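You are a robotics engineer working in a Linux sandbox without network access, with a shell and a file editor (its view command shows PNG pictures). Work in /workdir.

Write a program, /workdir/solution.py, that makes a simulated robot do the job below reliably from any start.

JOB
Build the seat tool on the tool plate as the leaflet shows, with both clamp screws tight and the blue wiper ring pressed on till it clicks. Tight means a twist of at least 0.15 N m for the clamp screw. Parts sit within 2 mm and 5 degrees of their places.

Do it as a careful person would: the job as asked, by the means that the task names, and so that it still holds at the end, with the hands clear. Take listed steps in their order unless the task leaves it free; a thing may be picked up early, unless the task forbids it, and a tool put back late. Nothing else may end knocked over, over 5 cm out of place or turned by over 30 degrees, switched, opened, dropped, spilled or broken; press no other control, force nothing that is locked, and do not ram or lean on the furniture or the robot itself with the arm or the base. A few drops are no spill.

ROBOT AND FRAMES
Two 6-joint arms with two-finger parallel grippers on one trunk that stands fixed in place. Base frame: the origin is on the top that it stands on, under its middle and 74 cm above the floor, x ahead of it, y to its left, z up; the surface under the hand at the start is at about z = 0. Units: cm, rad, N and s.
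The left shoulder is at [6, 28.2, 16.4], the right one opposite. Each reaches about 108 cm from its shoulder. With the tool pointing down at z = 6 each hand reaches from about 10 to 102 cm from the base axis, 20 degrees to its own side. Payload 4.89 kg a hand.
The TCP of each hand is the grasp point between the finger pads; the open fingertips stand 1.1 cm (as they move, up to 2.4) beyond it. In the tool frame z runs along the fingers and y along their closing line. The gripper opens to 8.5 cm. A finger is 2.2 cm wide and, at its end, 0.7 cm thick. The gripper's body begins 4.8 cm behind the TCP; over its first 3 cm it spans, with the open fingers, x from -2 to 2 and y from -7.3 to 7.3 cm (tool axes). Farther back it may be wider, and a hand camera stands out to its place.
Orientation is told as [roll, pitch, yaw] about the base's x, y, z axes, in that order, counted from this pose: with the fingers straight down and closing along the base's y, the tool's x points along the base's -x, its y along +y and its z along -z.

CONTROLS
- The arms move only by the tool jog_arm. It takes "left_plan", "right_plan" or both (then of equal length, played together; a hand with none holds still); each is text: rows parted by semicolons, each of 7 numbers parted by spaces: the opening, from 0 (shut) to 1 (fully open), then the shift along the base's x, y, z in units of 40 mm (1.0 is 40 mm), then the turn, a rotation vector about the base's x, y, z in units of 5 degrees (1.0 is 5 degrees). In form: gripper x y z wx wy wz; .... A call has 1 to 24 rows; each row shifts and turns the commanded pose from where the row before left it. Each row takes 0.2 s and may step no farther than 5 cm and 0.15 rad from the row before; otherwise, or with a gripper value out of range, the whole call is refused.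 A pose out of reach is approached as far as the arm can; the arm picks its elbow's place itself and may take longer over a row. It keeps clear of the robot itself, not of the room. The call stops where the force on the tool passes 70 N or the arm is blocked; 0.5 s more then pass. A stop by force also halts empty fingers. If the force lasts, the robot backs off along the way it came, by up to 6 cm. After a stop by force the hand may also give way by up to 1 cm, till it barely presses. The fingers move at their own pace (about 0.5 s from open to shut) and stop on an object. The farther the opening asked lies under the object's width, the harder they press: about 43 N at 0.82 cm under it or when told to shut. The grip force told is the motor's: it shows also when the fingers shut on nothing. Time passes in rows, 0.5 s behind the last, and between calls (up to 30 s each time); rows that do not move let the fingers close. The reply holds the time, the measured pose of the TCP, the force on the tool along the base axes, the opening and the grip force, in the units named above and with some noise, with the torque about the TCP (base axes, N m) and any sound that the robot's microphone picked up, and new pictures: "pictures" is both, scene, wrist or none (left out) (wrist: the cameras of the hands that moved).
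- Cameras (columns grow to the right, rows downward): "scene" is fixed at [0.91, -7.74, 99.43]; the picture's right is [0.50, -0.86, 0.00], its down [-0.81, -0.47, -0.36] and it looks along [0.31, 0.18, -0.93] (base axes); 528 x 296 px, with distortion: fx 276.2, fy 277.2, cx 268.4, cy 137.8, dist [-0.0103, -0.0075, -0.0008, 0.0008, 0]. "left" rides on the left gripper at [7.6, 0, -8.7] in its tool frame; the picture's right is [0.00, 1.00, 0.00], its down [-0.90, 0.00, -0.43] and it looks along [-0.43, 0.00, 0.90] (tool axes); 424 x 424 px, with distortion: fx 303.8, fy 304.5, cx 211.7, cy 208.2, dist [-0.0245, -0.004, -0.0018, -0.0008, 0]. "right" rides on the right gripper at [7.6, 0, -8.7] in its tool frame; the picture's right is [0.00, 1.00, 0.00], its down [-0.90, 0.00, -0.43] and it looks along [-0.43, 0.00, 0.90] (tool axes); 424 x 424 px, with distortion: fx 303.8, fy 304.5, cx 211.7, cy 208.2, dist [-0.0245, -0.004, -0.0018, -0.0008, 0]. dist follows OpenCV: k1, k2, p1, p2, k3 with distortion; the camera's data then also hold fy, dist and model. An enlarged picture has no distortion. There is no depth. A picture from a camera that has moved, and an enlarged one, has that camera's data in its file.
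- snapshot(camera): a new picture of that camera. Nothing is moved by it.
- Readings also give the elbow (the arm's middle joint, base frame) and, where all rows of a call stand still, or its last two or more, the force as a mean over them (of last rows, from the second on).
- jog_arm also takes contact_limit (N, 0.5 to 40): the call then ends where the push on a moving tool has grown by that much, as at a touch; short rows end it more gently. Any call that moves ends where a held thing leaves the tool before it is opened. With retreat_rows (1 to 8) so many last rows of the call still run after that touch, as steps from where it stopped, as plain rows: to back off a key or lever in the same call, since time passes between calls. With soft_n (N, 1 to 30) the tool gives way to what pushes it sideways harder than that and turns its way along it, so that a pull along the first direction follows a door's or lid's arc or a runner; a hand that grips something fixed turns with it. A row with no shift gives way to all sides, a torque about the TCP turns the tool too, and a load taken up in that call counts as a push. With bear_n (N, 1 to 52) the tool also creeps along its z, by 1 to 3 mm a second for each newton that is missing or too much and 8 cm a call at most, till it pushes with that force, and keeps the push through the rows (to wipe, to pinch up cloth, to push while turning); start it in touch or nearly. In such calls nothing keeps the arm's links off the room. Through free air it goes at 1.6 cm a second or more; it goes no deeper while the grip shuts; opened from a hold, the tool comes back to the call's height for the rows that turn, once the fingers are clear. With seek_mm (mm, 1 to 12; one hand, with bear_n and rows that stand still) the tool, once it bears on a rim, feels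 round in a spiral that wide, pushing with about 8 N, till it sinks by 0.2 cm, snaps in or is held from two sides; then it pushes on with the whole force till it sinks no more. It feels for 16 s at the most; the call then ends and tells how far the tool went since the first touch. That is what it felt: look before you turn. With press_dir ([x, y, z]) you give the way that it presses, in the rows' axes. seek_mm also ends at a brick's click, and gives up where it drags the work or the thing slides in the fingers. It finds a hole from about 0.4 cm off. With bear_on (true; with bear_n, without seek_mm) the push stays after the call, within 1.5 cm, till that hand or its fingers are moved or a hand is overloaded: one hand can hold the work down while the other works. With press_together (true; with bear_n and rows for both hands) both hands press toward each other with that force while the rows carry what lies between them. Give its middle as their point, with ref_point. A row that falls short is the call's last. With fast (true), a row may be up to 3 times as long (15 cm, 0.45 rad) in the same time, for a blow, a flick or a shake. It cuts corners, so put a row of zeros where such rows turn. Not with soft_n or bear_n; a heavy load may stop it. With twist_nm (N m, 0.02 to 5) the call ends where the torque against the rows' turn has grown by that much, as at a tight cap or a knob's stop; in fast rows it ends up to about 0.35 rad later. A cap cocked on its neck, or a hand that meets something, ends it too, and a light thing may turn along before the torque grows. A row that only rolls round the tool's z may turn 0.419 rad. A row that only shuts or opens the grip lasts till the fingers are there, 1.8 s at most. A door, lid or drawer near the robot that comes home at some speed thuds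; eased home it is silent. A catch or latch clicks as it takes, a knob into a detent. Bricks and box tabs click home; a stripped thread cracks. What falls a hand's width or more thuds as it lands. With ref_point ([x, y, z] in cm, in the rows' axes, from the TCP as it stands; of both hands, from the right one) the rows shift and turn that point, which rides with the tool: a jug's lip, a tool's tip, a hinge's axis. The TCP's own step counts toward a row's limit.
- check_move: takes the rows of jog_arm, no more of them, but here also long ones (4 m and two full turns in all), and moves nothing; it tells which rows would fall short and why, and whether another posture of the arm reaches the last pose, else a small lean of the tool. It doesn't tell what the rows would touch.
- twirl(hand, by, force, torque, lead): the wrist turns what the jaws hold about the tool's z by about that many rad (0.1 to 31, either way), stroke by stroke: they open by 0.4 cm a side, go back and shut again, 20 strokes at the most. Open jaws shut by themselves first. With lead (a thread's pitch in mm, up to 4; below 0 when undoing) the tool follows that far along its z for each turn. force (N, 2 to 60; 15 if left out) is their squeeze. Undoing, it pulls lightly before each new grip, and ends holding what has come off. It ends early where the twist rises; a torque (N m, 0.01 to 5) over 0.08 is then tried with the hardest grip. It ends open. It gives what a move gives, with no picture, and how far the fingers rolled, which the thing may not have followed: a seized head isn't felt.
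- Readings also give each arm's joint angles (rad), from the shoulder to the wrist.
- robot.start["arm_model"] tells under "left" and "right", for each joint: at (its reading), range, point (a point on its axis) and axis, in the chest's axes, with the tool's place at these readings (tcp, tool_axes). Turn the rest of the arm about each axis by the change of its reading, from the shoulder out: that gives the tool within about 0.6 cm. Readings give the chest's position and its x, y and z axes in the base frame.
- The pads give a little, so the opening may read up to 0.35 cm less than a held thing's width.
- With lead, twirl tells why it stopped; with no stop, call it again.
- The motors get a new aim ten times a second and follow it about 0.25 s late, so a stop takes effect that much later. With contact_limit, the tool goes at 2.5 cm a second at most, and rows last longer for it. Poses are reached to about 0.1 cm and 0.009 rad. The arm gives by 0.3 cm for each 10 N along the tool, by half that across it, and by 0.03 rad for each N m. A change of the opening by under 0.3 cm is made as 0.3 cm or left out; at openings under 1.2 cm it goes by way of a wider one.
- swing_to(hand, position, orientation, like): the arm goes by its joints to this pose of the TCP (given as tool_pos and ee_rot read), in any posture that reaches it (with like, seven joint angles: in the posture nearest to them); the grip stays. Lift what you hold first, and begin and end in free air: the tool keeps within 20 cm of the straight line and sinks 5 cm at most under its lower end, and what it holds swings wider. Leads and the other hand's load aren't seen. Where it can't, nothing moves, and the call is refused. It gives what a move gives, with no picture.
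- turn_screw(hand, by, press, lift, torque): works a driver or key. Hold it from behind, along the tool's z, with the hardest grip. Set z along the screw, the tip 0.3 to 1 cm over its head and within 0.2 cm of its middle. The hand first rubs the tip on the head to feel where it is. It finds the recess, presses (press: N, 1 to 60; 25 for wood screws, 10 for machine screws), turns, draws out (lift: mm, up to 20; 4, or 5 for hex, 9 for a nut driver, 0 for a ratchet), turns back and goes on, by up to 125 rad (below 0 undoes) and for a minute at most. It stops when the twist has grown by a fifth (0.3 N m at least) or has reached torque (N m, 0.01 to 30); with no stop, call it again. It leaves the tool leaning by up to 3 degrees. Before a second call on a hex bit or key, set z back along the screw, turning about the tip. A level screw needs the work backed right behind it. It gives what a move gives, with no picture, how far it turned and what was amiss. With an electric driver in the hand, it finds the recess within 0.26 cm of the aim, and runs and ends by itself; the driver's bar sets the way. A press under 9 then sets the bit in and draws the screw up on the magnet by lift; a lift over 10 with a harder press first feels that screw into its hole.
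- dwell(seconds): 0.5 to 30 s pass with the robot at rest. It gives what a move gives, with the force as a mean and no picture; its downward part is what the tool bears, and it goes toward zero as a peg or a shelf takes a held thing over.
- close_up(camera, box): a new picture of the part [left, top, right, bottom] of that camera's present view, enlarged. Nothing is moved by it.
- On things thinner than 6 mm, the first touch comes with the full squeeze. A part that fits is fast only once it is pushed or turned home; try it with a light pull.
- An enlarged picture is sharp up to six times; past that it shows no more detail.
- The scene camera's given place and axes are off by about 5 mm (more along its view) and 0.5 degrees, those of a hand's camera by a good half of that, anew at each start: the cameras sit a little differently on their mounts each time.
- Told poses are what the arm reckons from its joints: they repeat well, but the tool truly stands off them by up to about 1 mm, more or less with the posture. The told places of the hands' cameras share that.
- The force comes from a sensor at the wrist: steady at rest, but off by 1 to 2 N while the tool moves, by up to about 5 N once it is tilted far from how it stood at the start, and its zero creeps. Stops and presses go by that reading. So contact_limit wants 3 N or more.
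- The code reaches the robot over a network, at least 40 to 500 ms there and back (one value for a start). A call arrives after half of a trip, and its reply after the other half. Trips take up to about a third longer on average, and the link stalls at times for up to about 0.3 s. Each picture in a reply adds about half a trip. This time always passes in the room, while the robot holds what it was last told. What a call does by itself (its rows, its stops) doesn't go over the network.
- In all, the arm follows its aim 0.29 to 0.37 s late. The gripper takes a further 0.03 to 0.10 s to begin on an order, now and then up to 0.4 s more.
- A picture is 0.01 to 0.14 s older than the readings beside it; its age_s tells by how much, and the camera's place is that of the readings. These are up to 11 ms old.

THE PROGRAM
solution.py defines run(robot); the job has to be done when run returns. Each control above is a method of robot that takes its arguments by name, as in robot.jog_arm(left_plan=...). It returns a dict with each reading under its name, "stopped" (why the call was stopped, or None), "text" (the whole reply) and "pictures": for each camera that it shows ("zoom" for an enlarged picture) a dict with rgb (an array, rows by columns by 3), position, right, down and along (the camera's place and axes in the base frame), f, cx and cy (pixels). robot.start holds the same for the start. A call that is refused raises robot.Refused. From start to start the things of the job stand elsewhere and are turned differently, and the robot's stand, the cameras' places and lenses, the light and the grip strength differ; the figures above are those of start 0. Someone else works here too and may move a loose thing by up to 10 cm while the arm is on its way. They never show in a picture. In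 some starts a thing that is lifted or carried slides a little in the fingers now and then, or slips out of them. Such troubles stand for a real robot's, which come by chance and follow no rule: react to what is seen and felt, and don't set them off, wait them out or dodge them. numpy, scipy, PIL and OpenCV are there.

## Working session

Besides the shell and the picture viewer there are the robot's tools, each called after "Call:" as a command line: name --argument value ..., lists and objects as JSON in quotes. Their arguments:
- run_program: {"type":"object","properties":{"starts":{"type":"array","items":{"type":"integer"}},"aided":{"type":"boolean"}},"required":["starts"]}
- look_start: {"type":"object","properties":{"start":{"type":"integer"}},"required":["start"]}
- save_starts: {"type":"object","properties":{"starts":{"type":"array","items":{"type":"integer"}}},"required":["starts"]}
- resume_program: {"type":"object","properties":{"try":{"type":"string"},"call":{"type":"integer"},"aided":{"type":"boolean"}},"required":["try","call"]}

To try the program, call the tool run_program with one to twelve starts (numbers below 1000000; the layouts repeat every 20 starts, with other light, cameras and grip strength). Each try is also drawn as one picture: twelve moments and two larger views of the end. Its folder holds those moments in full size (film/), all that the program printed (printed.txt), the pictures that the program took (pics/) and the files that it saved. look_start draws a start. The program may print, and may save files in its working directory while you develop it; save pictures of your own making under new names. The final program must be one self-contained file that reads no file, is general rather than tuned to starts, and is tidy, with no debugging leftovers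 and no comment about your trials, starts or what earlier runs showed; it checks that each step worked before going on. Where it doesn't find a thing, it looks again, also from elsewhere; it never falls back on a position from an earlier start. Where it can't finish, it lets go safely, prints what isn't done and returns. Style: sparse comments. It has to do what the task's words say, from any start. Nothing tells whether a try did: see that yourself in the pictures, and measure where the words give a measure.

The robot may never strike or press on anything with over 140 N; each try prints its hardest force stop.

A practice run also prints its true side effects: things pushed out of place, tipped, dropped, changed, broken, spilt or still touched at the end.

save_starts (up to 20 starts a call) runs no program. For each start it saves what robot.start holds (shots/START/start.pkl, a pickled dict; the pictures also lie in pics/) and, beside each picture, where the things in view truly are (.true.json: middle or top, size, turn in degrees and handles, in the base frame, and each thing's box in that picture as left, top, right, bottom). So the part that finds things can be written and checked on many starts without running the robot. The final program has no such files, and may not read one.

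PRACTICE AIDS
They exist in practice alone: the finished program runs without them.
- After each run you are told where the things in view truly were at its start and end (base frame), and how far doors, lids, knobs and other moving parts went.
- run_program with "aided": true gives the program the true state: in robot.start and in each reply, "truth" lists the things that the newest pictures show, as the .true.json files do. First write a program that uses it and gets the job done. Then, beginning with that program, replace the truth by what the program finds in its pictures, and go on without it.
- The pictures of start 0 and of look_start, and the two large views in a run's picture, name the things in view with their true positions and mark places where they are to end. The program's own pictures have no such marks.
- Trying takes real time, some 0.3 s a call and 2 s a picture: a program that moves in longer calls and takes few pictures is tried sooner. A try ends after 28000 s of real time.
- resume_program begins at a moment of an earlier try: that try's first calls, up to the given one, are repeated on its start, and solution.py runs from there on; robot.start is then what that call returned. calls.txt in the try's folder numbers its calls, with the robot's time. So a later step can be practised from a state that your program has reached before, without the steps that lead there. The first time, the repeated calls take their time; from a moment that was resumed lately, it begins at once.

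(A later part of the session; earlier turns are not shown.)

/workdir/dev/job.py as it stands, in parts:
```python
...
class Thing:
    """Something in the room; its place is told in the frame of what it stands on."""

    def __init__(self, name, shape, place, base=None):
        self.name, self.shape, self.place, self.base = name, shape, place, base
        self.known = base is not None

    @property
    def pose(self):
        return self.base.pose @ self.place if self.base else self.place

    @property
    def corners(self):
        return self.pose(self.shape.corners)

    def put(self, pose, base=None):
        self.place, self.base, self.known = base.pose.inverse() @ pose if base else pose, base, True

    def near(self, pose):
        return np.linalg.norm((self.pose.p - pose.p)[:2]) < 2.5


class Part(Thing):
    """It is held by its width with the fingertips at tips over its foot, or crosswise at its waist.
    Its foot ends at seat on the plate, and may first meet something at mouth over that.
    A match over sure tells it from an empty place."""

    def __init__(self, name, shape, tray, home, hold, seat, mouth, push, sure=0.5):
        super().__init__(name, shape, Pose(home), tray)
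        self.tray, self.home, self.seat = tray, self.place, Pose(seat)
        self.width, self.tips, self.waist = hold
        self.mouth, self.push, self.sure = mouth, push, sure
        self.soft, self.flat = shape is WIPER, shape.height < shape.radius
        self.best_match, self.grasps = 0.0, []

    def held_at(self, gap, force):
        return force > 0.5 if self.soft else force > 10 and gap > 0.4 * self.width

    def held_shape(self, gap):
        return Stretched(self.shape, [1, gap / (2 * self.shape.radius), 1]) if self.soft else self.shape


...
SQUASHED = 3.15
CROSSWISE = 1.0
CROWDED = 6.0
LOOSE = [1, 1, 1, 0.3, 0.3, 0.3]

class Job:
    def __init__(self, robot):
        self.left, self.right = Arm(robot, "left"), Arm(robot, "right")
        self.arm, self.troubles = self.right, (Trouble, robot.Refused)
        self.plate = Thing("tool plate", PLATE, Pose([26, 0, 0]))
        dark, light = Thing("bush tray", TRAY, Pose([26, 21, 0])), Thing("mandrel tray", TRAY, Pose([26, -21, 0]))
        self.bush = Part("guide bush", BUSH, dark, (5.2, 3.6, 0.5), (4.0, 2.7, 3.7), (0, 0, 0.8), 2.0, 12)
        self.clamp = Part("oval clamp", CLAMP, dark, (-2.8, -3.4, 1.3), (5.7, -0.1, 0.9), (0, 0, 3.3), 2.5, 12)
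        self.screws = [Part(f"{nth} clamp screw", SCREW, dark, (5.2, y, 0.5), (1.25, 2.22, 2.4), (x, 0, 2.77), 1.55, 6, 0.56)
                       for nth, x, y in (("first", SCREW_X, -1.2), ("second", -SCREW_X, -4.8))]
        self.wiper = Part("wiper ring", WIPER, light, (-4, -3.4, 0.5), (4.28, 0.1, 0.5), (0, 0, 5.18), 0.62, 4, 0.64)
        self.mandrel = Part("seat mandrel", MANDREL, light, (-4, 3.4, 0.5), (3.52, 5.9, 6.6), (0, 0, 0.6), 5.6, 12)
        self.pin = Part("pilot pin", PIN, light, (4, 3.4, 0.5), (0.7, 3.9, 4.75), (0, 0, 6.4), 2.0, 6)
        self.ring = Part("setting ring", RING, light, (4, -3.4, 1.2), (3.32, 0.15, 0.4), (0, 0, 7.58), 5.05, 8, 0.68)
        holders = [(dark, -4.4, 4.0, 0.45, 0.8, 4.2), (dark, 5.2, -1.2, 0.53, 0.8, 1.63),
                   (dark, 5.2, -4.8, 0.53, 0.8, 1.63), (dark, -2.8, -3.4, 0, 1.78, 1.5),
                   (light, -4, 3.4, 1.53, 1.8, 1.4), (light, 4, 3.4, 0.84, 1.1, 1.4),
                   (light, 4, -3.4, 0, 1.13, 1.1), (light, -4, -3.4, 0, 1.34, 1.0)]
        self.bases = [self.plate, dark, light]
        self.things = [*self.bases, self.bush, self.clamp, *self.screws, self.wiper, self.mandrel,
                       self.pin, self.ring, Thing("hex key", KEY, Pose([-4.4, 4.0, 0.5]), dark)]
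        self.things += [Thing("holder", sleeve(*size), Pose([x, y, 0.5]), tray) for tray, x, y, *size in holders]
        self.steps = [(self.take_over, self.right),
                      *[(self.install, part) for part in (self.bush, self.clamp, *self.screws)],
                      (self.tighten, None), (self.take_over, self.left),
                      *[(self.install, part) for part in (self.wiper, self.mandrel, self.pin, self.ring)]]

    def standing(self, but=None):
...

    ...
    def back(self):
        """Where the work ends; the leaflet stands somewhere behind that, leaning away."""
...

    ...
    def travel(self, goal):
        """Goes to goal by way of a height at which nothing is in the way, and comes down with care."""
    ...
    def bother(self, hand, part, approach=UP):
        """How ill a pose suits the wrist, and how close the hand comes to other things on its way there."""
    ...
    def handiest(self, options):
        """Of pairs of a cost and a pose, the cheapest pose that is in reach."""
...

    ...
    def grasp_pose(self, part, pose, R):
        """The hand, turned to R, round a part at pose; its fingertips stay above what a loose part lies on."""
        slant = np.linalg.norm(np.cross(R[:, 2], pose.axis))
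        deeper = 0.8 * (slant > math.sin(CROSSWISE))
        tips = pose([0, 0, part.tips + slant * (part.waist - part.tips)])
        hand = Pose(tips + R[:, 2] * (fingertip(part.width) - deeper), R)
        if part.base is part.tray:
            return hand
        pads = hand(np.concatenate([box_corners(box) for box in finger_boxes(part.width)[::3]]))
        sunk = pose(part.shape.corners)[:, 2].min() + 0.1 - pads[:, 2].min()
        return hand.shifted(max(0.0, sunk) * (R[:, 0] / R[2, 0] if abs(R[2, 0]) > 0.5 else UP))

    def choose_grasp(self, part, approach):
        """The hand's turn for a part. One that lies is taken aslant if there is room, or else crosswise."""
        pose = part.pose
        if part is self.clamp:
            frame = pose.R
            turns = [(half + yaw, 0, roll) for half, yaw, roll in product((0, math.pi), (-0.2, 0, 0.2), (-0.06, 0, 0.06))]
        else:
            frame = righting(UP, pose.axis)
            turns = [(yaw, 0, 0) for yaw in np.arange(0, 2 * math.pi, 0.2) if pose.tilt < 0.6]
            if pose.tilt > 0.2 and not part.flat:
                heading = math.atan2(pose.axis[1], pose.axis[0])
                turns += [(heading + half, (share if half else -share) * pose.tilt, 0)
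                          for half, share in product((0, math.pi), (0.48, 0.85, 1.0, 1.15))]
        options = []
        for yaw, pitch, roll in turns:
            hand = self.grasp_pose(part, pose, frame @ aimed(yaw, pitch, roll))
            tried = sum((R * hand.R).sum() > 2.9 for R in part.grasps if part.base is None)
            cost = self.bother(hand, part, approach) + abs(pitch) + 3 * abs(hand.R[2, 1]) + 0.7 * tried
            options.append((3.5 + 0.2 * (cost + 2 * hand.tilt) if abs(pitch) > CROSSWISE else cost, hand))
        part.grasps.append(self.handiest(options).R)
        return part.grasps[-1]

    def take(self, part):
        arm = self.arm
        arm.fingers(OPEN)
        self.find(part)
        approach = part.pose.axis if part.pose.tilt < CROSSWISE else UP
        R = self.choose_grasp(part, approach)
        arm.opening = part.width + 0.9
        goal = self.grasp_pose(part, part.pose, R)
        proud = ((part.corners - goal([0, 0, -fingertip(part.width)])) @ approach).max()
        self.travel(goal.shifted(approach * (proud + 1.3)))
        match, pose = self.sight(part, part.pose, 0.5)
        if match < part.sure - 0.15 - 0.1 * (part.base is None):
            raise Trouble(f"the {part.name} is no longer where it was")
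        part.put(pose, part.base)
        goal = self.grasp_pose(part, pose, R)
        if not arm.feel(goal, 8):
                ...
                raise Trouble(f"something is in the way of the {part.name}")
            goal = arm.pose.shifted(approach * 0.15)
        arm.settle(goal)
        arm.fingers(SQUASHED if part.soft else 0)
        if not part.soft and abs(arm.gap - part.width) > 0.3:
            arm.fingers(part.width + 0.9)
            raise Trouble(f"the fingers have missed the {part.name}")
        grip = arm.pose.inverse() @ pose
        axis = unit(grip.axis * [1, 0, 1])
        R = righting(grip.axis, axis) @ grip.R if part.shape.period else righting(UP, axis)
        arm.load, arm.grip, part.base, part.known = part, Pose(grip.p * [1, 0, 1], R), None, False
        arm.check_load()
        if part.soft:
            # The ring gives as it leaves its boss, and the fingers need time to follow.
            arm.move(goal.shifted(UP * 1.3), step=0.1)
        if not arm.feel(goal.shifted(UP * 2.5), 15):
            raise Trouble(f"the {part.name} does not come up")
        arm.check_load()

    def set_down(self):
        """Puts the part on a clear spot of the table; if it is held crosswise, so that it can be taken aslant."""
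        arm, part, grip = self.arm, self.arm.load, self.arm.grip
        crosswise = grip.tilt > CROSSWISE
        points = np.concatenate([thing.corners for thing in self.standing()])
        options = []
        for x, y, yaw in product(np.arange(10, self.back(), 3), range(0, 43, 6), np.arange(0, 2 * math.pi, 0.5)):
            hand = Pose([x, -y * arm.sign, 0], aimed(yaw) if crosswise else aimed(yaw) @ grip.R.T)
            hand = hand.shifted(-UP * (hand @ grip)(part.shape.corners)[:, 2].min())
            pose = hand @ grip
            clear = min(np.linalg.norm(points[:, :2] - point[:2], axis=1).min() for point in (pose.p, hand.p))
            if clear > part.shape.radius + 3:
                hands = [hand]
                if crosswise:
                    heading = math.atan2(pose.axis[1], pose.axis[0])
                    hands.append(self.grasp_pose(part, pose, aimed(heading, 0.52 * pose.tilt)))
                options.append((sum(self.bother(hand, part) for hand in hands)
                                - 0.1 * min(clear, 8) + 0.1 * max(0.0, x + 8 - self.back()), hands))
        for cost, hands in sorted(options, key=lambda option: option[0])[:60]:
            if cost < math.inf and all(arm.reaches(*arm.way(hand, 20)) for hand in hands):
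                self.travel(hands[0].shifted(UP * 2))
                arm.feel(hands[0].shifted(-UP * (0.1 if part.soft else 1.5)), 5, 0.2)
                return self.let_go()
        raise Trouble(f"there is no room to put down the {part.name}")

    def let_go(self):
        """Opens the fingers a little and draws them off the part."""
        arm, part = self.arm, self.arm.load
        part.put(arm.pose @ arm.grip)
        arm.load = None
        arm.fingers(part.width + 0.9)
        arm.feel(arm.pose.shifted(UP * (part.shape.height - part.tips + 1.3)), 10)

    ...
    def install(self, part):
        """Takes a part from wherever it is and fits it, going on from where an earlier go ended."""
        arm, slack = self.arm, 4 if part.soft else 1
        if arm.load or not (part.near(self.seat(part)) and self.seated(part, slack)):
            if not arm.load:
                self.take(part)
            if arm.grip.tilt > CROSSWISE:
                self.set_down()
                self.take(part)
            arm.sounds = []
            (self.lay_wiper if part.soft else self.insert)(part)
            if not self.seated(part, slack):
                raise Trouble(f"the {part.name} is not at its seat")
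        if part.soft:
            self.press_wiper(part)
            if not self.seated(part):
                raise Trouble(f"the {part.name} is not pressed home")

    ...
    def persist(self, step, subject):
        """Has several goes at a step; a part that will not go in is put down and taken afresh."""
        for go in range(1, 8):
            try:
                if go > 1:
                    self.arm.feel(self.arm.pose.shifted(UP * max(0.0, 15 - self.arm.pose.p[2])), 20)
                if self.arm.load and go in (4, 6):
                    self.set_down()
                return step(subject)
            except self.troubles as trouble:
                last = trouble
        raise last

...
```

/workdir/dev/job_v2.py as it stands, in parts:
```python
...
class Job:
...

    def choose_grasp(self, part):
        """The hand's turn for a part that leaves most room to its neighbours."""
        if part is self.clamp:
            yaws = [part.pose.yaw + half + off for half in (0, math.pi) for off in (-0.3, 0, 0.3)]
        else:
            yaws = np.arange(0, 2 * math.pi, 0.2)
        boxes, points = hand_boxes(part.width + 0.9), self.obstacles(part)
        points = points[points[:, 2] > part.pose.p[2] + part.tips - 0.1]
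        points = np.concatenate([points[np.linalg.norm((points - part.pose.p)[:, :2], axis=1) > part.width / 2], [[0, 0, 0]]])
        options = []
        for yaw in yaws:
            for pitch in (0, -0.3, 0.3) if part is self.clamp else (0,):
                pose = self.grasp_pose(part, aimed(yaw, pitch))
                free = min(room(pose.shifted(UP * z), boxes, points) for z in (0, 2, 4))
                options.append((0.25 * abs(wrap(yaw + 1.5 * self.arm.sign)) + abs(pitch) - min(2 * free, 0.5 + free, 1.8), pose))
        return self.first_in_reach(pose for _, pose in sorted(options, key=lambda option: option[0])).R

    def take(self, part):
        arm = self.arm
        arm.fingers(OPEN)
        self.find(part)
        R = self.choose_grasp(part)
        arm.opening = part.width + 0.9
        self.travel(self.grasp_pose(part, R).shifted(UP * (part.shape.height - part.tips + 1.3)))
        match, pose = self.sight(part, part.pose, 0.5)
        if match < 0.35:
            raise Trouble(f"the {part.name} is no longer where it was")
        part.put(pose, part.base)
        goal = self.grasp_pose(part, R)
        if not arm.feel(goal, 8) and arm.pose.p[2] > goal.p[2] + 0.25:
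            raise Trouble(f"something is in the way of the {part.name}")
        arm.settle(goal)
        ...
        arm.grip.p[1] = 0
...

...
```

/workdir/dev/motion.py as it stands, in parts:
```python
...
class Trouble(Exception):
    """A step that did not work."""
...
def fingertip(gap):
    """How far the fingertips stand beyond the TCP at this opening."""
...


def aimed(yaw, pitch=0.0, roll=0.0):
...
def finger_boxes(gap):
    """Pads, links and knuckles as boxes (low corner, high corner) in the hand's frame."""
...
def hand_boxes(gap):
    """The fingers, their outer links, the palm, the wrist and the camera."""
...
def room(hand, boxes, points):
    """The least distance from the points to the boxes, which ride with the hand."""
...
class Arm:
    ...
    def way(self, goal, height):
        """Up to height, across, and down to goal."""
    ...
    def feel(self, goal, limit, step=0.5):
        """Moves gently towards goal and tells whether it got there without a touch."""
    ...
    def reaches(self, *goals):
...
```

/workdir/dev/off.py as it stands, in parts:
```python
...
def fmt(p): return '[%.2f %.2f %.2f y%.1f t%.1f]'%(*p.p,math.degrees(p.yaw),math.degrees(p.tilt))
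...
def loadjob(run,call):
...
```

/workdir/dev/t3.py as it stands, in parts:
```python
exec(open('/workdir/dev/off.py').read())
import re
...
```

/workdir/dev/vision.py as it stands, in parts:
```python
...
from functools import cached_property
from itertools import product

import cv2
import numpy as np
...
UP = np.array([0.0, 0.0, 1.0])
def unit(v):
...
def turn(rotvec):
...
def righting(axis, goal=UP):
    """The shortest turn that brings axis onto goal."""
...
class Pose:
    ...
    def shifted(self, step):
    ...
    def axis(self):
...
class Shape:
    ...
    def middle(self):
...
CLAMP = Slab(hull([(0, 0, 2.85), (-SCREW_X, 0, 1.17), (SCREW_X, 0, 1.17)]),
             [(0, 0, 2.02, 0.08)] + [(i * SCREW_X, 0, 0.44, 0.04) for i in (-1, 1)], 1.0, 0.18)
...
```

```bash
cd /workdir; awk '/>> drop/{n++} n>=3' runs/030_start1/log.txt | grep -v " hunt m " | cut -c1-200 | head -32; echo; awk '/>> drop/{n++} n>=5' runs/030_start5/log.txt | grep -v " hunt m " | cut -c1-200 | head -125
```

```text
>> drop #205 first clamp screw 0.03 False
  !! #205 insert the first clamp screw is not in the fingers
#206 t385 install first clamp screw
#206 t385 take first clamp screw
    ov53 find m 0.35 [24.04 22.45 0.50 y-86.6 t0.0] true-est [ 1.96  0.15 -0.2 ] tilt 122
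    ov54 search m 0.64 [25.08 27.92 -0.06 y-86.8 t0.0] 
    ov55 find m 0.41 [24.06 22.17 0.50 y-86.8 t0.0] true-est [ 1.94  0.43 -0.2 ] tilt 122
    ov56 find m 0.46 [24.00 22.70 0.50 y-86.8 t0.0] true-est [ 2.  -0.1 -0.2] tilt 122
#219 t402 hunt first clamp screw [23.92 22.22  0.  ] 1.50
    ov61 confirm m 0.60 [24.72 22.56 2.57 y9.3 t121.9] true-est [ 0.01 -0.04  0.02] tilt 122
    ov62 confirm m 0.52 [24.71 22.52 2.54 y13.8 t120.1] true-est [-0.01 -0.    0.01] tilt 122
    confirm -> True
    found [24.74 22.51 2.60 y11.8 t121.3] true-est [-0.02  0.   -0.02] tilt 122
    grasp [0.00 0.00 0.00 y4.1 t0.0]
    ov63 take m 0.75 [24.72 22.51 2.61 y11.8 t121.3] true-est [-0.   -0.   -0.03] tilt 122
        T#240 clamp screw [26.1 22.5  4.3] turn -67.00 tilt 123
#240 t434 set_down
  !! #240 set_down there is no room to put down the first clamp screw
        T#241 clamp screw [26.1 22.5 13.8] turn -67.00 tilt 123
#241 t440 install first clamp screw
#241 t440 set_down
  !! #241 set_down there is no room to put down the first clamp screw
#242 t442 set_down
  !! #242 set_down there is no room to put down the first clamp screw
#243 t444 install first clamp screw
#243 t444 set_down
  !! #243 set_down there is no room to put down the first clamp screw
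#244 t446 set_down
  !! #244 set_down there is no room to put down the first clamp screw
#245 t448 install first clamp screw
#245 t448 set_down
  !! #245 set_down there is no room to put down the first clamp screw

>> drop #299 wiper ring 0.00 False
  !! #299 lay_wiper the wiper ring is not in the fingers
#300 t434 install wiper ring
#300 t434 take wiper ring
    ov75 find m 0.90 [27.95 -17.16 0.51 y-111.3 t0.0] true-est [ 0.05  0.06 -0.01] tilt 0
    grasp [0.00 0.00 0.00 y-50.6 t0.0]
    ov76 take m 0.90 [28.00 -17.15 0.52 y-111.3 t0.0] true-est [ 0.    0.05 -0.02] tilt 0
        T#316 blue wiper ring [ 28.  -17.    1.7] turn -108.00 tilt 0
      #316 t457 [28.03, -17.08, 4.1] F [0.1, 0.3, -0.5] Mz 0.0 gap 3.28 2.2 stopped in row 15 (left hand): the held thing left the tool 
        T#319 blue wiper ring [ 27.8 -17.3   1.3] turn -106.00 tilt 9
      #319 t460 contact_limit=15 [27.97, -17.14, 4.8] F [0.2, 0.1, -0.6] Mz -0.01 gap 2.91 0.1 stopped in row 2 (left hand): the held thing left the tool 
  !! #320 take the wiper ring is not in the fingers
#321 t466 install wiper ring
#321 t466 take wiper ring
    ov77 find m 0.58 [27.80 -17.42 0.51 y-111.3 t0.0] true-est [0.   0.12 0.29] tilt 9
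    ov78 search m 0.59 [29.62 -21.88 0.03 y-111.9 t0.0] 
    ov79 find m 0.58 [27.79 -17.40 0.51 y-111.9 t0.0] true-est [0.01 0.1  0.29] tilt 9
    ov80 find m 0.64 [27.86 -17.36 0.50 y-111.9 t0.0] true-est [-0.06  0.06  0.3 ] tilt 9
#334 t481 hunt wiper ring [ 27.91 -17.07   0.  ] -1.50
    ov83 confirm m 0.73 [27.86 -17.21 0.85 y6.1 t8.6] true-est [-0.02 -0.03 -0.05] tilt 9
    ov84 confirm m 0.73 [27.88 -17.21 0.91 y-6.7 t8.5] true-est [-0.04 -0.03 -0.1 ] tilt 9
    confirm -> True
    found [27.88 -17.21 0.91 y6.7 t8.7] true-est [-0.04 -0.03 -0.1 ] tilt 9
    grasp [0.00 0.00 0.00 y-165.2 t8.7]
    ov85 take m 0.87 [27.82 -17.26 0.85 y6.7 t8.7] true-est [ 0.03  0.02 -0.05] tilt 9
        T#358 blue wiper ring [ 27.9 -17.2   1.9] turn -105.00 tilt 10
      #358 t517 [27.58, -17.54, 4.06] F [-0.3, -0.3, 0.1] Mz -0.01 gap 3.2 1.5 stopped in row 9 (left hand): the held thing left the tool 
        T#360 blue wiper ring [ 28.  -17.2   2.3] turn -105.00 tilt 10
        T#361 blue wiper ring [ 27.9 -17.2   3.5] turn -106.00 tilt 10
#361 t521 lay_wiper wiper ring
    seat_yaw -> 0.00
        T#364 blue wiper ring [31.2 -4.9  8.7] turn -32.00 tilt 2
    ov86 check_plate m 0.72 [31.38 0.99 0.08 y-91.4 t0.0] 
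    ov87 check_grip m 0.51 [31.26 -4.84 8.43 y-91.3 t0.2] true-est [-0.06 -0.06 -0.33] tilt 2
    ov88 check_grip m 0.81 [31.22 -4.93 8.22 y-91.3 t0.9] true-est [-0.03  0.04 -0.12] tilt 2
    grip [-0.10 0.02 -2.67 y-0.0 t1.0] [0.49 0.84] 3.20
    seat_yaw -> 0.00
        T#368 blue wiper ring [31.4  1.1  8.6] turn -32.00 tilt 1
        T#369 blue wiper ring [31.4  1.   7.6] turn -32.00 tilt 1
    ov89 check_grip m 0.86 [31.43 1.04 7.20 y-91.3 t0.3] true-est [-0.03 -0.03 -0.1 ] tilt 1
    ov90 check_grip m 0.87 [31.43 1.04 7.21 y-91.3 t0.4] true-est [-0.03 -0.04 -0.11] tilt 1
    grip [-0.12 0.03 -2.67 y-0.0 t1.5] [0.65 1.32] 3.20
        T#371 blue wiper ring [31.4  0.9  6.6] turn -32.00 tilt 1
      #376 t537 contact_limit=4 [31.27, 0.95, 8.5] F [0.9, -0.5, 0.6] Mz 0.02 gap 3.2 2.5 stopped in row 5 (left hand): touch 
      #378 t540 contact_limit=4 [31.33, 0.89, 8.47] F [0.1, -0.1, 0.1] Mz 0.01 gap 3.56 1.1 stopped in row 3 (left hand): touch 
        T#381 blue wiper ring [31.4  1.   6.1] turn -31.00 tilt 1
    ov91 seated m 0.89 [31.42 0.99 5.42 y-91.4 t0.4] true-est [-0.02  0.02 -0.12] tilt 0
    seated -> True
#389 t551 press_wiper wiper ring
        T#398 blue wiper ring [31.4  1.   5.7] turn -31.00 tilt 0
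      #398 t565 contact_limit=38 [31.47, 0.94, 8.57] F [-3.2, 6.0, 34.3] Mz 0.01 gap 2.99 9.6 heard: snap 
      #399 t566 [31.27, 1.04, 8.84] F [0.3, 0.1, -0.2] Mz -0.01 gap 2.68 0.0 stopped in row 2 (left hand): the held thing left the tool 
    ov92 seated m 0.89 [31.41 1.01 5.28 y-91.4 t0.2] true-est [-0.01 -0.01 -0.08] tilt 0
    seated -> True
#404 t570 install seat mandrel
#404 t570 take seat mandrel
    ov93 find m 0.86 [34.32 -19.62 0.51 y-111.9 t0.0] true-est [-0.02  0.02 -0.01] tilt 0
    grasp [0.00 0.00 0.00 y-85.0 t0.0]
    ov94 take m 0.71 [34.32 -19.64 0.51 y-111.9 t0.0] true-est [-0.02  0.04 -0.01] tilt 0
        T#415 seat mandrel [ 34.3 -19.5   6.8] turn -112.00 tilt 0
#415 t583 insert seat mandrel
    seat_yaw -> 0.00
        T#417 seat mandrel [ 34.1 -17.9   7.9] turn -112.00 tilt 0
        T#418 seat mandrel [ 34.1 -17.9   6.9] turn -112.00 tilt 0
        T#419 seat mandrel [ 37.3 -11.9   2.1] turn -6.00 tilt 97
>> drop #421 seat mandrel 0.05 False
  !! #421 insert the seat mandrel is not in the fingers
#422 t593 install seat mandrel
#422 t593 take seat mandrel
    ov95 find m 0.23 [34.35 -18.46 0.49 y-111.9 t0.0] true-est [ 2.95  6.56 -2.29] tilt 97
    ov96 search m 0.67 [29.61 -21.93 0.03 y-111.9 t0.0] 
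    ov97 find m 0.24 [34.13 -18.56 0.50 y-111.9 t0.0] true-est [ 3.17  6.66 -2.3 ] tilt 97
    ov98 find m 0.24 [33.29 -19.10 0.50 y-111.9 t0.0] true-est [ 4.01  7.2  -2.3 ] tilt 97
#435 t609 hunt seat mandrel [ 34.11 -17.98   0.  ] -1.50
    ov101 confirm m 0.57 [37.37 -15.81 2.63 y2.4 t97.3] true-est [-0.03  0.04 -0.04] tilt 97
    ov102 confirm m 0.57 [37.38 -15.82 2.63 y7.1 t97.1] true-est [-0.03  0.05 -0.05] tilt 97
    confirm -> True
    found [37.37 -15.82 2.62 y2.3 t96.8] true-est [-0.03  0.05 -0.06] tilt 97
    grasp [0.00 0.00 0.00 y-89.4 t0.0]
    ov103 take m 0.67 [37.40 -15.84 2.62 y2.3 t96.8] true-est [-0.06  0.06 -0.06] tilt 97
        T#456 seat mandrel [ 37.4 -12.    4.1] turn 5.00 tilt 86
#456 t677 set_down
        T#464 seat mandrel [10.3  2.8  8.5] turn -180.00 tilt 85
        T#466 seat mandrel [10.2  2.7  3.5] turn -179.00 tilt 85
        T#467 seat mandrel [10.3  2.7  1.6] turn 179.00 tilt 87
      #467 t693 contact_limit=5 [10.04, -0.1, 3.38] F [0.2, -0.3, -2.0] Mz 0.0 gap 3.48 32.8 stopped in row 13 (left hand): touch 
#469 t696 take seat mandrel
#470 t698 hunt seat mandrel [10.51  6.45  0.  ] -1.50
    ov106 confirm m 0.60 [10.57 6.61 1.63 y-3.8 t87.7] true-est [ 0.01 -0.02 -0.18] tilt 87
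    ov107 confirm m 0.44 [10.54 6.55 1.49 y-6.2 t88.6] true-est [0.08 0.03 0.02] tilt 87
    confirm -> True
    found [10.53 6.55 1.48 y4.9 t87.5] true-est [ 0.06  0.04 -0.05] tilt 87
  !! #492 choose_grasp the left arm cannot reach the place
#493 t735 install seat mandrel
#493 t735 take seat mandrel
#494 t736 hunt seat mandrel [10.53  6.55  0.  ] -1.50
    ov112 confirm m 0.58 [10.55 6.59 1.52 y-2.2 t87.3] true-est [ 0.03 -0.   -0.11] tilt 87
    ov113 confirm m 0.43 [10.54 6.55 1.43 y-2.5 t87.8] true-est [0.07 0.04 0.02] tilt 87
    confirm -> True
    found [10.53 6.56 1.45 y-10.5 t87.2] true-est [ 0.05  0.03 -0.04] tilt 87
  !! #516 choose_grasp the left arm cannot reach the place
#517 t775 install seat mandrel
#517 t775 take seat mandrel
#518 t776 hunt seat mandrel [10.53  6.56  0.  ] -1.50
    ov119 confirm m 0.57 [10.54 6.61 1.54 y-6.3 t87.7] true-est [ 0.04 -0.02 -0.1 ] tilt 87
    ov120 confirm m 0.40 [10.53 6.56 1.48 y-10.8 t89.1] true-est [0.1  0.03 0.06] tilt 87
    confirm -> True
    found [10.54 6.57 1.51 y13.8 t89.3] true-est [0.09 0.02 0.04] tilt 87
  !! #540 choose_grasp the left arm cannot reach the place
#541 t815 install seat mandrel
#541 t815 take seat mandrel
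#542 t816 hunt seat mandrel [10.54  6.57  0.  ] -1.50
    ov126 confirm m 0.56 [10.56 6.60 1.54 y-17.0 t87.1] true-est [ 0.01 -0.01 -0.14] tilt 87
    ov127 confirm m 0.41 [10.54 6.54 1.46 y6.6 t88.5] true-est [0.08 0.04 0.04] tilt 87
    confirm -> True
    found [10.53 6.54 1.44 y-2.9 t87.3] true-est [ 0.05  0.05 -0.02] tilt 87
  !! #564 choose_grasp the left arm cannot reach the place
#565 t854 install seat mandrel
#565 t854 take seat mandrel
#566 t855 hunt seat mandrel [10.53  6.54  0.  ] -1.50
    ov132 confirm m 0.58 [10.56 6.61 1.63 y2.7 t87.5] true-est [ 0.02 -0.02 -0.2 ] tilt 87
    ov133 confirm m 0.43 [10.54 6.54 1.49 y-3.1 t88.3] true-est [ 0.08  0.04 -0.  ] tilt 87
    confirm -> True
    found [10.53 6.55 1.51 y-9.3 t87.6] true-est [ 0.06  0.04 -0.07] tilt 87
  !! #588 choose_grasp the left arm cannot reach the place
```

```bash
cd /workdir; sed -n 455,495p runs/030_start5/calls.txt | cut -c1-260
```

```text
455 675.3 s jog_arm
456 677.3 s jog_arm
457 679.5 s check_move
458 679.6 s check_move
459 679.7 s check_move
460 679.7 s check_move
461 679.8 s check_move
462 679.9 s check_move
463 680.0 s check_move
464 685.7 s jog_arm
465 686.6 s jog_arm
466 689.4 s jog_arm
467 692.6 s jog_arm
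468 694.0 s jog_arm
469 696.1 s jog_arm
470 697.5 s jog_arm
471 697.6 s check_move
472 703.0 s jog_arm
473 703.1 s close_up
474 703.3 s close_up
475 707.6 s close_up
476 711.0 s close_up
477 714.9 s close_up
478 718.6 s close_up
479 722.6 s check_move
480 725.6 s jog_arm
481 725.6 s close_up
482 727.0 s check_move
483 731.7 s jog_arm
484 731.7 s close_up
485 733.3 s check_move
486 733.3 s check_move
487 733.4 s check_move
488 733.5 s check_move
489 733.6 s check_move
490 733.6 s check_move
491 733.7 s check_move
492 733.8 s check_move
493 734.8 s jog_arm
494 735.9 s jog_arm
495 736.0 s check_move
```

```bash
cd /workdir; cp dev/job.py dev/job_v3.py; cp dev/motion.py dev/motion_v3.py; cp dev/vision.py dev/vision_v3.py
python - <<'E'
p='dev/job.py'; s=open(p).read()
def rep(a,b,n=1):
    global s
    assert s.count(a)==n,(a,s.count(a)); s=s.replace(a,b)
rep('''class Part(Thing):
    """It is held by its width with the fingertips at tips over its foot, or crosswise at its waist.
    Its foot ends at seat on the plate, and may first meet something at mouth over that.
    A match over sure tells it from an empty place."""
''','''class Hold(NamedTuple):
    """A part's width between the fingers, and the fingertips' height over its foot when they point
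    along it and across it. A hold by its wall lies aside of its middle."""
    width: float
    tips: float
    waist: float
    aside: float = 0.0


class Part(Thing):
    """Its foot ends at seat on the plate, and may first meet something at mouth over that.
    A match over sure tells it from an empty place."""
''')
rep('''        self.width, self.tips, self.waist = hold
''','''        self.hold = Hold(*hold)
        self.holds = [self.hold] + [Hold(1.16, 0.25, 0.25, 2.27)] * (shape is CLAMP)
''')
rep('''    def held_at(self, gap, force):''','''    @property
    def width(self):
        return self.hold.width

    def held_at(self, gap, force):''')
rep('''        tips = pose([0, 0, part.tips + slant * (part.waist - part.tips)])
        hand = Pose(tips + R[:, 2] * (fingertip(part.width) - deeper), R)
''','''        width, tips, waist, aside = part.hold
        hand = Pose(pose([0, 0, tips + slant * (waist - tips)]) + R @ [0, aside, fingertip(width) - deeper], R)
''')
rep("finger_boxes(part.width)[::3]","finger_boxes(width)[::3]")
a=s.index("    def choose_grasp"); b=s.index("    def take(self")
s=s[:a]+'''    def grasps(self, part, approach):
        """Costs and poses of the hand round a part. One that lies is taken aslant, or else crosswise."""
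        pose = part.pose
        if part is self.clamp:
            frame = pose.R
            turns = [(half + yaw, 0, roll)
                     for half, yaw, roll in product((0, math.pi), (-0.2, 0, 0.2), (-0.06, 0, 0.06))]
        else:
            frame = righting(UP, pose.axis)
            turns = [(yaw, 0, 0) for yaw in np.arange(0, 2 * math.pi, 0.2) if pose.tilt < 0.6]
            if pose.tilt > 0.2 and not part.flat:
                heading = math.atan2(pose.axis[1], pose.axis[0])
                turns += [(heading + half, (share if half else -share) * pose.tilt, 0)
                          for half, share in product((0, math.pi), (0.48, 0.85, 1.0, 1.15))]
        for yaw, pitch, roll in turns:
            hand = self.grasp_pose(part, pose, frame @ aimed(yaw, pitch, roll))
            tried = sum((old.R * hand.R).sum() > 2.9 and np.linalg.norm(old.p - hand.p) < 1 for old in part.tried)
            cost = self.bother(hand, part, approach) + abs(pitch) + 3 * abs(hand.R[2, 1]) + 1.2 * tried
            yield 3.5 + 0.2 * (cost + 2 * hand.tilt) if abs(pitch) > CROSSWISE else cost, hand

    def choose_grasp(self, part, approach):
        """Settles the part's hold, by its wall only where the fingers cannot go round it, and the hand's turn."""
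        options = {}
        for hold in part.holds[:1] if part.base is part.tray else part.holds:
            part.hold = hold
            options[hold] = [(cost + hold.aside, hand) for cost, hand in self.grasps(part, approach)]
        part.hold = min(options, key=lambda hold: min(cost for cost, _ in options[hold]))
        self.arm.opening = part.width + 0.9
        hand = self.handiest(options[part.hold])
        if part.base is None:
            part.tried.append(hand)
        return hand.R

'''+s[b:]
rep("self.best_match, self.grasps = 0.0, []","self.best_match, self.tried = 0.0, []")
rep('''        R = self.choose_grasp(part, approach)
        arm.opening = part.width + 0.9
''','''        R = self.choose_grasp(part, approach)
''')
rep('''        arm.load, arm.grip, part.base, part.known = part, Pose(grip.p * [1, 0, 1], R), None, False
''','''        arm.load, arm.grip = part, Pose([grip.p[0], -part.hold.aside, grip.p[2]], R)
        part.base, part.known = None, False
''')
a=s.index("    def set_down"); b=s.index("    def let_go")
s=s[:a]+'''    def set_down(self):
        """Puts the part on a clear spot of the table; if it is held crosswise, so that it can be taken aslant."""
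        arm, part, grip = self.arm, self.arm.load, self.arm.grip
        crosswise = grip.tilt > CROSSWISE
        level = righting(grip.axis, unit(grip.axis * [1, 1, 0])) if crosswise else grip.R.T
        points = np.concatenate([thing.corners for thing in self.standing()])
        options = []
        for x, y, yaw in product(np.arange(10, self.back(), 3), range(0, 43, 6), np.arange(0, 2 * math.pi, 0.5)):
            hand = Pose([x, -y * arm.sign, 0], aimed(yaw) @ level)
            hand = hand.shifted(-UP * (hand @ grip)(part.shape.corners)[:, 2].min())
            pose = hand @ grip
            clear = min(np.linalg.norm(points[:, :2] - point[:2], axis=1).min() for point in (pose.p, hand.p))
            if clear > part.shape.radius + 3 and math.hypot(x, y) > 18:
                heading = math.atan2(pose.axis[1], pose.axis[0])
                hands = [hand] + [self.grasp_pose(part, pose, aimed(heading, 0.52 * pose.tilt))] * crosswise
                cost = sum(min(self.bother(hand, part), 5 * CROWDED) for hand in hands)
                options.append((cost - 0.1 * min(clear, 8) + 0.1 * max(0.0, x + 8 - self.back()), hands))
        options = [hands for _, hands in sorted(options, key=lambda option: option[0])[:60]]
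        for hands in options + [hands[:1] for hands in options]:
            if all(arm.reaches(*arm.way(hand, 20)) for hand in hands):
                self.travel(hands[0].shifted(UP * 2))
                arm.feel(hands[0].shifted(-UP * (0.1 if part.soft else 1.5)), 5, 0.2)
                return self.let_go()
        raise Trouble(f"there is no room to put down the {part.name}")

'''+s[b:]
rep("part.shape.height - part.tips + 1.3","part.shape.height - part.hold.tips + 1.3")
rep('''            if arm.grip.tilt > CROSSWISE:
                self.set_down()
                self.take(part)
''','''            if arm.grip.tilt > CROSSWISE or part.hold.aside:
                self.set_down()
                raise Trouble(f"the {part.name} cannot be fitted as it was picked up")
''')
rep("for go in range(1, 8):","for go in range(1, 10):")
rep("go in (4, 6)","go in (4, 7)")
open(p,'w').write(s)
p='dev/vision.py'; s=open(p).read()
rep("from itertools import product\n","from itertools import product\nfrom typing import NamedTuple\n")
open(p,'w').write(s)
E
cat > /tmp/t.py <<'E'
exec(open('/workdir/dev/off.py').read())
def test(run,call,name,p,yaw,tilt,head):
    j=loadjob(run,call); part=getattr(j,name)
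    part.put(Pose(p,turn(tilt*np.array([-math.sin(head),math.cos(head),0]))@turn(UP*math.radians(yaw))))
    j.first_in_reach=lambda poses: next(iter(poses))
    for k in range(3):
        for hold in part.holds:
            part.hold=hold
            print('   ',hold,[ '%.1f'%c for c,h in sorted(j.grasps(part,part.pose.axis),key=lambda o:o[0])[:5]])
        R=j.choose_grasp(part,part.pose.axis); print(run,part.hold,fmt(j.grasp_pose(part,part.pose,R)))
test('030_start4',138,'clamp',[22.46,19.21,1.57],97,.36,math.atan2(.54,.84))
test('030_start3',110,'clamp',[26.67,10.2,.02],152.5,0,0)
test('030_start3',110,'clamp',[36.67,14.2,.02],152.5,0,0)
test('030_start1',139,'clamp',[20.28,30.15,1.47],94,.35,0.3)
E
python /tmp/t.py
```

```text
    Hold(width=5.7, tips=-0.1, waist=0.9, aside=0.0) ['16.5', '16.6', '16.6', '16.6', '16.7']
    Hold(width=1.16, tips=0.25, waist=0.25, aside=2.27) ['9.8', '10.0', '10.0', '10.2', '10.2']
030_start4 Hold(width=1.16, tips=0.25, waist=0.25, aside=2.27) [21.06 19.01 4.79 y108.6 t17.3]
    Hold(width=5.7, tips=-0.1, waist=0.9, aside=0.0) ['16.5', '16.6', '16.6', '16.6', '16.7']
    Hold(width=1.16, tips=0.25, waist=0.25, aside=2.27) ['10.2', '10.4', '10.5', '11.0', '11.2']
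030_start4 Hold(width=1.16, tips=0.25, waist=0.25, aside=2.27) [20.92 19.95 4.64 y85.9 t18.0]
    Hold(width=5.7, tips=-0.1, waist=0.9, aside=0.0) ['16.5', '16.6', '16.6', '16.6', '16.7']
    Hold(width=1.16, tips=0.25, waist=0.25, aside=2.27) ['11.0', '11.2', '11.4', '11.4', '11.6']
030_start4 Hold(width=1.16, tips=0.25, waist=0.25, aside=2.27) [21.06 19.01 4.79 y108.6 t17.3]
    Hold(width=5.7, tips=-0.1, waist=0.9, aside=0.0) ['3.8', '4.0', '8.8', '9.0', '9.0']
    Hold(width=1.16, tips=0.25, waist=0.25, aside=2.27) ['0.4', '0.5', '0.5', '0.6', '0.6']
030_start3 Hold(width=1.16, tips=0.25, waist=0.25, aside=2.27) [27.30 12.38 2.72 y-16.0 t0.0]
    Hold(width=5.7, tips=-0.1, waist=0.9, aside=0.0) ['3.8', '4.0', '8.8', '9.0', '9.0']
    Hold(width=1.16, tips=0.25, waist=0.25, aside=2.27) ['0.5', '0.7', '0.7', '1.6', '1.7']
030_start3 Hold(width=1.16, tips=0.25, waist=0.25, aside=2.27) [28.10 11.97 2.72 y-39.0 t0.0]
    Hold(width=5.7, tips=-0.1, waist=0.9, aside=0.0) ['3.8', '4.0', '8.8', '9.0', '9.0']
    Hold(width=1.16, tips=0.25, waist=0.25, aside=2.27) ['1.6', '1.7', '1.8', '1.8', '1.9']
030_start3 Hold(width=5.7, tips=-0.1, waist=0.9, aside=0.0) [26.62 10.10 2.30 y152.5 t3.4]
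    Hold(width=5.7, tips=-0.1, waist=0.9, aside=0.0) ['1.8', '1.8', '2.0', '2.1', '2.2']
    Hold(width=1.16, tips=0.25, waist=0.25, aside=2.27) ['1.9', '1.9', '2.1', '2.2', '2.2']
030_start3 Hold(width=5.7, tips=-0.1, waist=0.9, aside=0.0) [36.67 14.20 2.09 y-16.0 t0.0]
    Hold(width=5.7, tips=-0.1, waist=0.9, aside=0.0) ['2.5', '2.5', '2.7', '3.0', '3.0']
    Hold(width=1.16, tips=0.25, waist=0.25, aside=2.27) ['1.9', '1.9', '2.1', '2.2', '2.2']
030_start3 Hold(width=5.7, tips=-0.1, waist=0.9, aside=0.0) [36.67 14.20 2.09 y-39.0 t0.0]
    Hold(width=5.7, tips=-0.1, waist=0.9, aside=0.0) ['3.0', '3.0', '3.1', '3.2', '3.2']
    Hold(width=1.16, tips=0.25, waist=0.25, aside=2.27) ['1.9', '1.9', '2.1', '2.2', '2.2']
030_start3 Hold(width=5.7, tips=-0.1, waist=0.9, aside=0.0) [36.67 14.20 2.09 y-16.0 t0.0]
    Hold(width=5.7, tips=-0.1, waist=0.9, aside=0.0) ['9.7', '10.0', '10.3', '10.3', '10.5']
    Hold(width=1.16, tips=0.25, waist=0.25, aside=2.27) ['10.0', '10.1', '10.2', '10.7', '10.8']
030_start1 Hold(width=5.7, tips=-0.1, waist=0.9, aside=0.0) [20.80 30.36 3.55 y82.8 t17.0]
    Hold(width=5.7, tips=-0.1, waist=0.9, aside=0.0) ['10.3', '10.5', '10.8', '10.9', '10.9']
    Hold(width=1.16, tips=0.25, waist=0.25, aside=2.27) ['10.0', '10.1', '10.2', '10.7', '10.8']
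030_start1 Hold(width=5.7, tips=-0.1, waist=0.9, aside=0.0) [20.80 30.32 3.52 y105.5 t16.6]
    Hold(width=5.7, tips=-0.1, waist=0.9, aside=0.0) ['10.5', '10.8', '10.9', '10.9', '11.0']
    Hold(width=1.16, tips=0.25, waist=0.25, aside=2.27) ['10.0', '10.1', '10.2', '10.7', '10.8']
030_start1 Hold(width=5.7, tips=-0.1, waist=0.9, aside=0.0) [20.80 30.36 3.55 y-97.2 t17.0]
```

```bash
cd /workdir; python - <<'E'
p='dev/job.py'; s=open(p).read()
def rep(a,b,n=1):
    global s
    assert s.count(a)==n,(a,s.count(a)); s=s.replace(a,b)
rep("(5.7, -0.1, 0.9)","(5.7, 0.05, 0.9)")
rep('''        deeper = 0.8 * (slant > math.sin(CROSSWISE))
        width, tips, waist, aside = part.hold
''','''        width, tips, waist, aside = part.hold
        deeper = 0.8 * (slant > math.sin(CROSSWISE)) + 0.5 * width * abs(R[:, 1] @ pose.axis)
''')
rep('''            frame = pose.R
            turns = [(half + yaw, 0, roll)
                     for half, yaw, roll in product((0, math.pi), (-0.2, 0, 0.2), (-0.06, 0, 0.06))]
''','''            frame, rolls = pose.R, [-0.06, 0, 0.06] + [-pose.tilt, pose.tilt] * (ASKEW < pose.tilt < 0.5)
            turns = [(half + yaw, 0, roll) for half, yaw, roll in product((0, math.pi), (-0.2, 0, 0.2), rolls)]
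''')
rep('''            cost = self.bother(hand, part, approach) + abs(pitch) + 3 * abs(hand.R[2, 1]) + 1.2 * tried
''','''            cost = (self.bother(hand, part, approach) + abs(pitch) + 3 * abs(hand.R[2, 1])
                    + 1.2 * tried + 2 * (abs(roll) > ASKEW))
''')
rep("CROSSWISE = 1.0\n","CROSSWISE = 1.0\nASKEW = 0.15\n")
rep('''        axis = unit(grip.axis * [1, 0, 1])
''','''        axis = unit(grip.axis * [1, abs(grip.axis[1]) > ASKEW, 1])
''')
rep("if arm.grip.tilt > CROSSWISE or part.hold.aside:","if arm.grip.tilt > CROSSWISE or abs(arm.grip.axis[1]) > ASKEW or part.hold.aside:")
open(p,'w').write(s)
E
grep -n "approach" dev/job.py; python /tmp/t.py | grep -v "^  " 
```

```text
159:    def bother(self, hand, part, approach=UP):
164:        way = [hand.shifted(approach * min(back, 4) + UP * max(0, back - 4)) for back in (0, 2, 4, 7, 10)]
374:    def grasps(self, part, approach):
390:            cost = (self.bother(hand, part, approach) + abs(pitch) + 3 * abs(hand.R[2, 1])
394:    def choose_grasp(self, part, approach):
399:            options[hold] = [(cost + hold.aside, hand) for cost, hand in self.grasps(part, approach)]
411:        approach = part.pose.axis if part.pose.tilt < CROSSWISE else UP
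412:        R = self.choose_grasp(part, approach)
414:        proud = ((part.corners - goal([0, 0, -fingertip(part.width)])) @ approach).max()
415:        self.travel(goal.shifted(approach * (proud + 1.3)))
422:            if (arm.pose.p - goal.p) @ approach > 0.3:
424:            goal = arm.pose.shifted(approach * 0.15)
030_start4 Hold(width=1.16, tips=0.25, waist=0.25, aside=2.27) [20.31 18.68 4.02 y109.4 t5.0]
030_start4 Hold(width=1.16, tips=0.25, waist=0.25, aside=2.27) [20.14 19.81 3.84 y87.8 t12.9]
030_start4 Hold(width=1.16, tips=0.25, waist=0.25, aside=2.27) [20.31 18.68 4.02 y109.4 t5.0]
030_start3 Hold(width=1.16, tips=0.25, waist=0.25, aside=2.27) [27.30 12.38 2.72 y-16.0 t0.0]
030_start3 Hold(width=1.16, tips=0.25, waist=0.25, aside=2.27) [28.10 11.97 2.72 y-39.0 t0.0]
030_start3 Hold(width=1.16, tips=0.25, waist=0.25, aside=2.27) [27.30 12.38 2.72 y-16.0 t0.0]
030_start3 Hold(width=5.7, tips=0.05, waist=0.9, aside=0.0) [36.67 14.20 2.09 y-16.0 t0.0]
030_start3 Hold(width=5.7, tips=0.05, waist=0.9, aside=0.0) [36.67 14.20 2.09 y-39.0 t0.0]
030_start3 Hold(width=5.7, tips=0.05, waist=0.9, aside=0.0) [36.67 14.20 2.09 y-16.0 t0.0]
030_start1 Hold(width=5.7, tips=0.05, waist=0.9, aside=0.0) [20.80 30.36 3.55 y82.8 t17.0]
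030_start1 Hold(width=5.7, tips=0.05, waist=0.9, aside=0.0) [20.80 30.32 3.52 y105.5 t16.6]
030_start1 Hold(width=5.7, tips=0.05, waist=0.9, aside=0.0) [20.80 30.36 3.55 y-97.2 t17.0]
```

```bash
cd /workdir; python - <<'E'
p='dev/job.py'; s=open(p).read()
def rep(a,b,n=1):
    global s
    assert s.count(a)==n,(a,s.count(a)); s=s.replace(a,b)
rep('''            frame, rolls = pose.R, [-0.06, 0, 0.06] + [-pose.tilt, pose.tilt] * (ASKEW < pose.tilt < 0.5)
''','''            cocked = ASKEW < pose.tilt < 0.5 and not part.hold.aside
            frame, rolls = pose.R, [-0.06, 0, 0.06] + [-pose.tilt, pose.tilt] * cocked
''')
rep("def grasps(self, part, approach):","def grasps(self, part):")
rep("self.bother(hand, part, approach) + abs(pitch)","self.bother(hand, part, part.approach(hand)) + abs(pitch)")
rep("def choose_grasp(self, part, approach):","def choose_grasp(self, part):")
rep("self.grasps(part, approach)]","self.grasps(part)]")
rep('''        approach = part.pose.axis if part.pose.tilt < CROSSWISE else UP
        R = self.choose_grasp(part, approach)
        goal = self.grasp_pose(part, part.pose, R)
''','''        R = self.choose_grasp(part)
        goal = self.grasp_pose(part, part.pose, R)
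        approach = part.approach(goal)
''')
rep('''    def held_at(self, gap, force):''','''    def approach(self, hand):
        """The side from which the fingers slide over the part."""
        axis, across = self.pose.axis if self.pose.tilt < CROSSWISE else UP, hand.R[:, 1]
        return unit(axis - across * (axis @ across))

    def held_at(self, gap, force):''')
open(p,'w').write(s)
E
cat > /tmp/t.py <<'E'
exec(open('/workdir/dev/off.py').read())
def why(j,hand,part):
    boxes = hand_boxes(part.width + 0.9); approach=part.approach(hand)
    way = [hand.shifted(approach * min(back, 4) + UP * max(0, back - 4)) for back in (0, 2, 4, 7, 10)]
    return [(t.name,round(f,2)) for t in j.standing(part) for f in [min(room(pose, boxes, t.corners) for pose in way)] if f<1.3]
def test(run,call,name,p,yaw,tilt,head):
    j=loadjob(run,call); part=getattr(j,name)
    part.put(Pose(p,turn(tilt*np.array([-math.sin(head),math.cos(head),0]))@turn(UP*math.radians(yaw))))
    j.first_in_reach=lambda poses: next(iter(poses))
    for hold in part.holds:
        part.hold=hold
        for c,h in sorted(j.grasps(part),key=lambda o:o[0])[:3]: print('   ',hold.width,'%.1f'%c,fmt(h),why(j,h,part))
    for k in range(3):
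        R=j.choose_grasp(part); print(run,part.hold.width,fmt(j.grasp_pose(part,part.pose,R)))
test('030_start4',138,'clamp',[22.46,19.21,1.57],97,.36,math.atan2(.54,.84))
test('030_start1',139,'clamp',[20.28,30.15,1.47],94,.35,math.pi+0.3)
E
python /tmp/t.py
```

```text
    5.7 11.7 [22.51 19.48 3.06 y87.8 t12.9] [('bush tray', np.float64(1.0)), ('hex key', np.float64(0.0)), ('holder', np.float64(0.61)), ('holder', np.float64(0.57))]
    5.7 11.8 [22.51 19.42 2.90 y98.6 t9.0] [('bush tray', np.float64(0.89)), ('hex key', np.float64(0.0)), ('holder', np.float64(0.61)), ('holder', np.float64(0.53))]
    5.7 12.0 [22.53 19.35 2.86 y109.4 t5.0] [('bush tray', np.float64(0.86)), ('hex key', np.float64(0.0)), ('holder', np.float64(0.53)), ('holder', np.float64(0.49))]
    1.16 9.8 [21.05 19.01 4.76 y108.6 t17.3] [('hex key', np.float64(0.0)), ('holder', np.float64(0.36))]
    1.16 10.0 [21.23 19.08 4.87 y108.5 t20.6] [('hex key', np.float64(0.0)), ('holder', np.float64(0.36))]
    1.16 10.0 [20.93 19.47 4.70 y97.3 t17.6] [('hex key', np.float64(0.0)), ('holder', np.float64(0.19))]
030_start4 5.7 [22.51 19.48 3.06 y87.8 t12.9]
030_start4 5.7 [22.53 19.35 2.86 y109.4 t5.0]
030_start4 1.16 [21.05 19.01 4.76 y108.6 t17.3]
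    5.7 5.6 [19.54 30.00 4.48 y93.2 t39.8] [('bush tray', np.float64(0.2)), ('holder', np.float64(1.0))]
    5.7 5.7 [19.54 30.07 4.49 y81.0 t39.1] [('bush tray', np.float64(0.1)), ('holder', np.float64(1.02))]
    5.7 5.9 [19.55 29.94 4.43 y105.3 t40.1] [('bush tray', np.float64(0.08)), ('holder', np.float64(1.04))]
    1.16 2.4 [21.64 30.49 4.67 y-74.5 t16.6] [('holder', np.float64(0.48))]
    1.16 2.5 [21.45 30.44 4.78 y-74.5 t20.1] [('holder', np.float64(0.51))]
    1.16 2.7 [21.29 30.39 4.82 y-74.6 t23.5] [('holder', np.float64(0.51))]
030_start1 1.16 [21.64 30.49 4.67 y-74.5 t16.6]
030_start1 1.16 [21.72 29.54 4.59 y-97.2 t17.0]
030_start1 5.7 [19.54 30.00 4.48 y93.2 t39.8]
```

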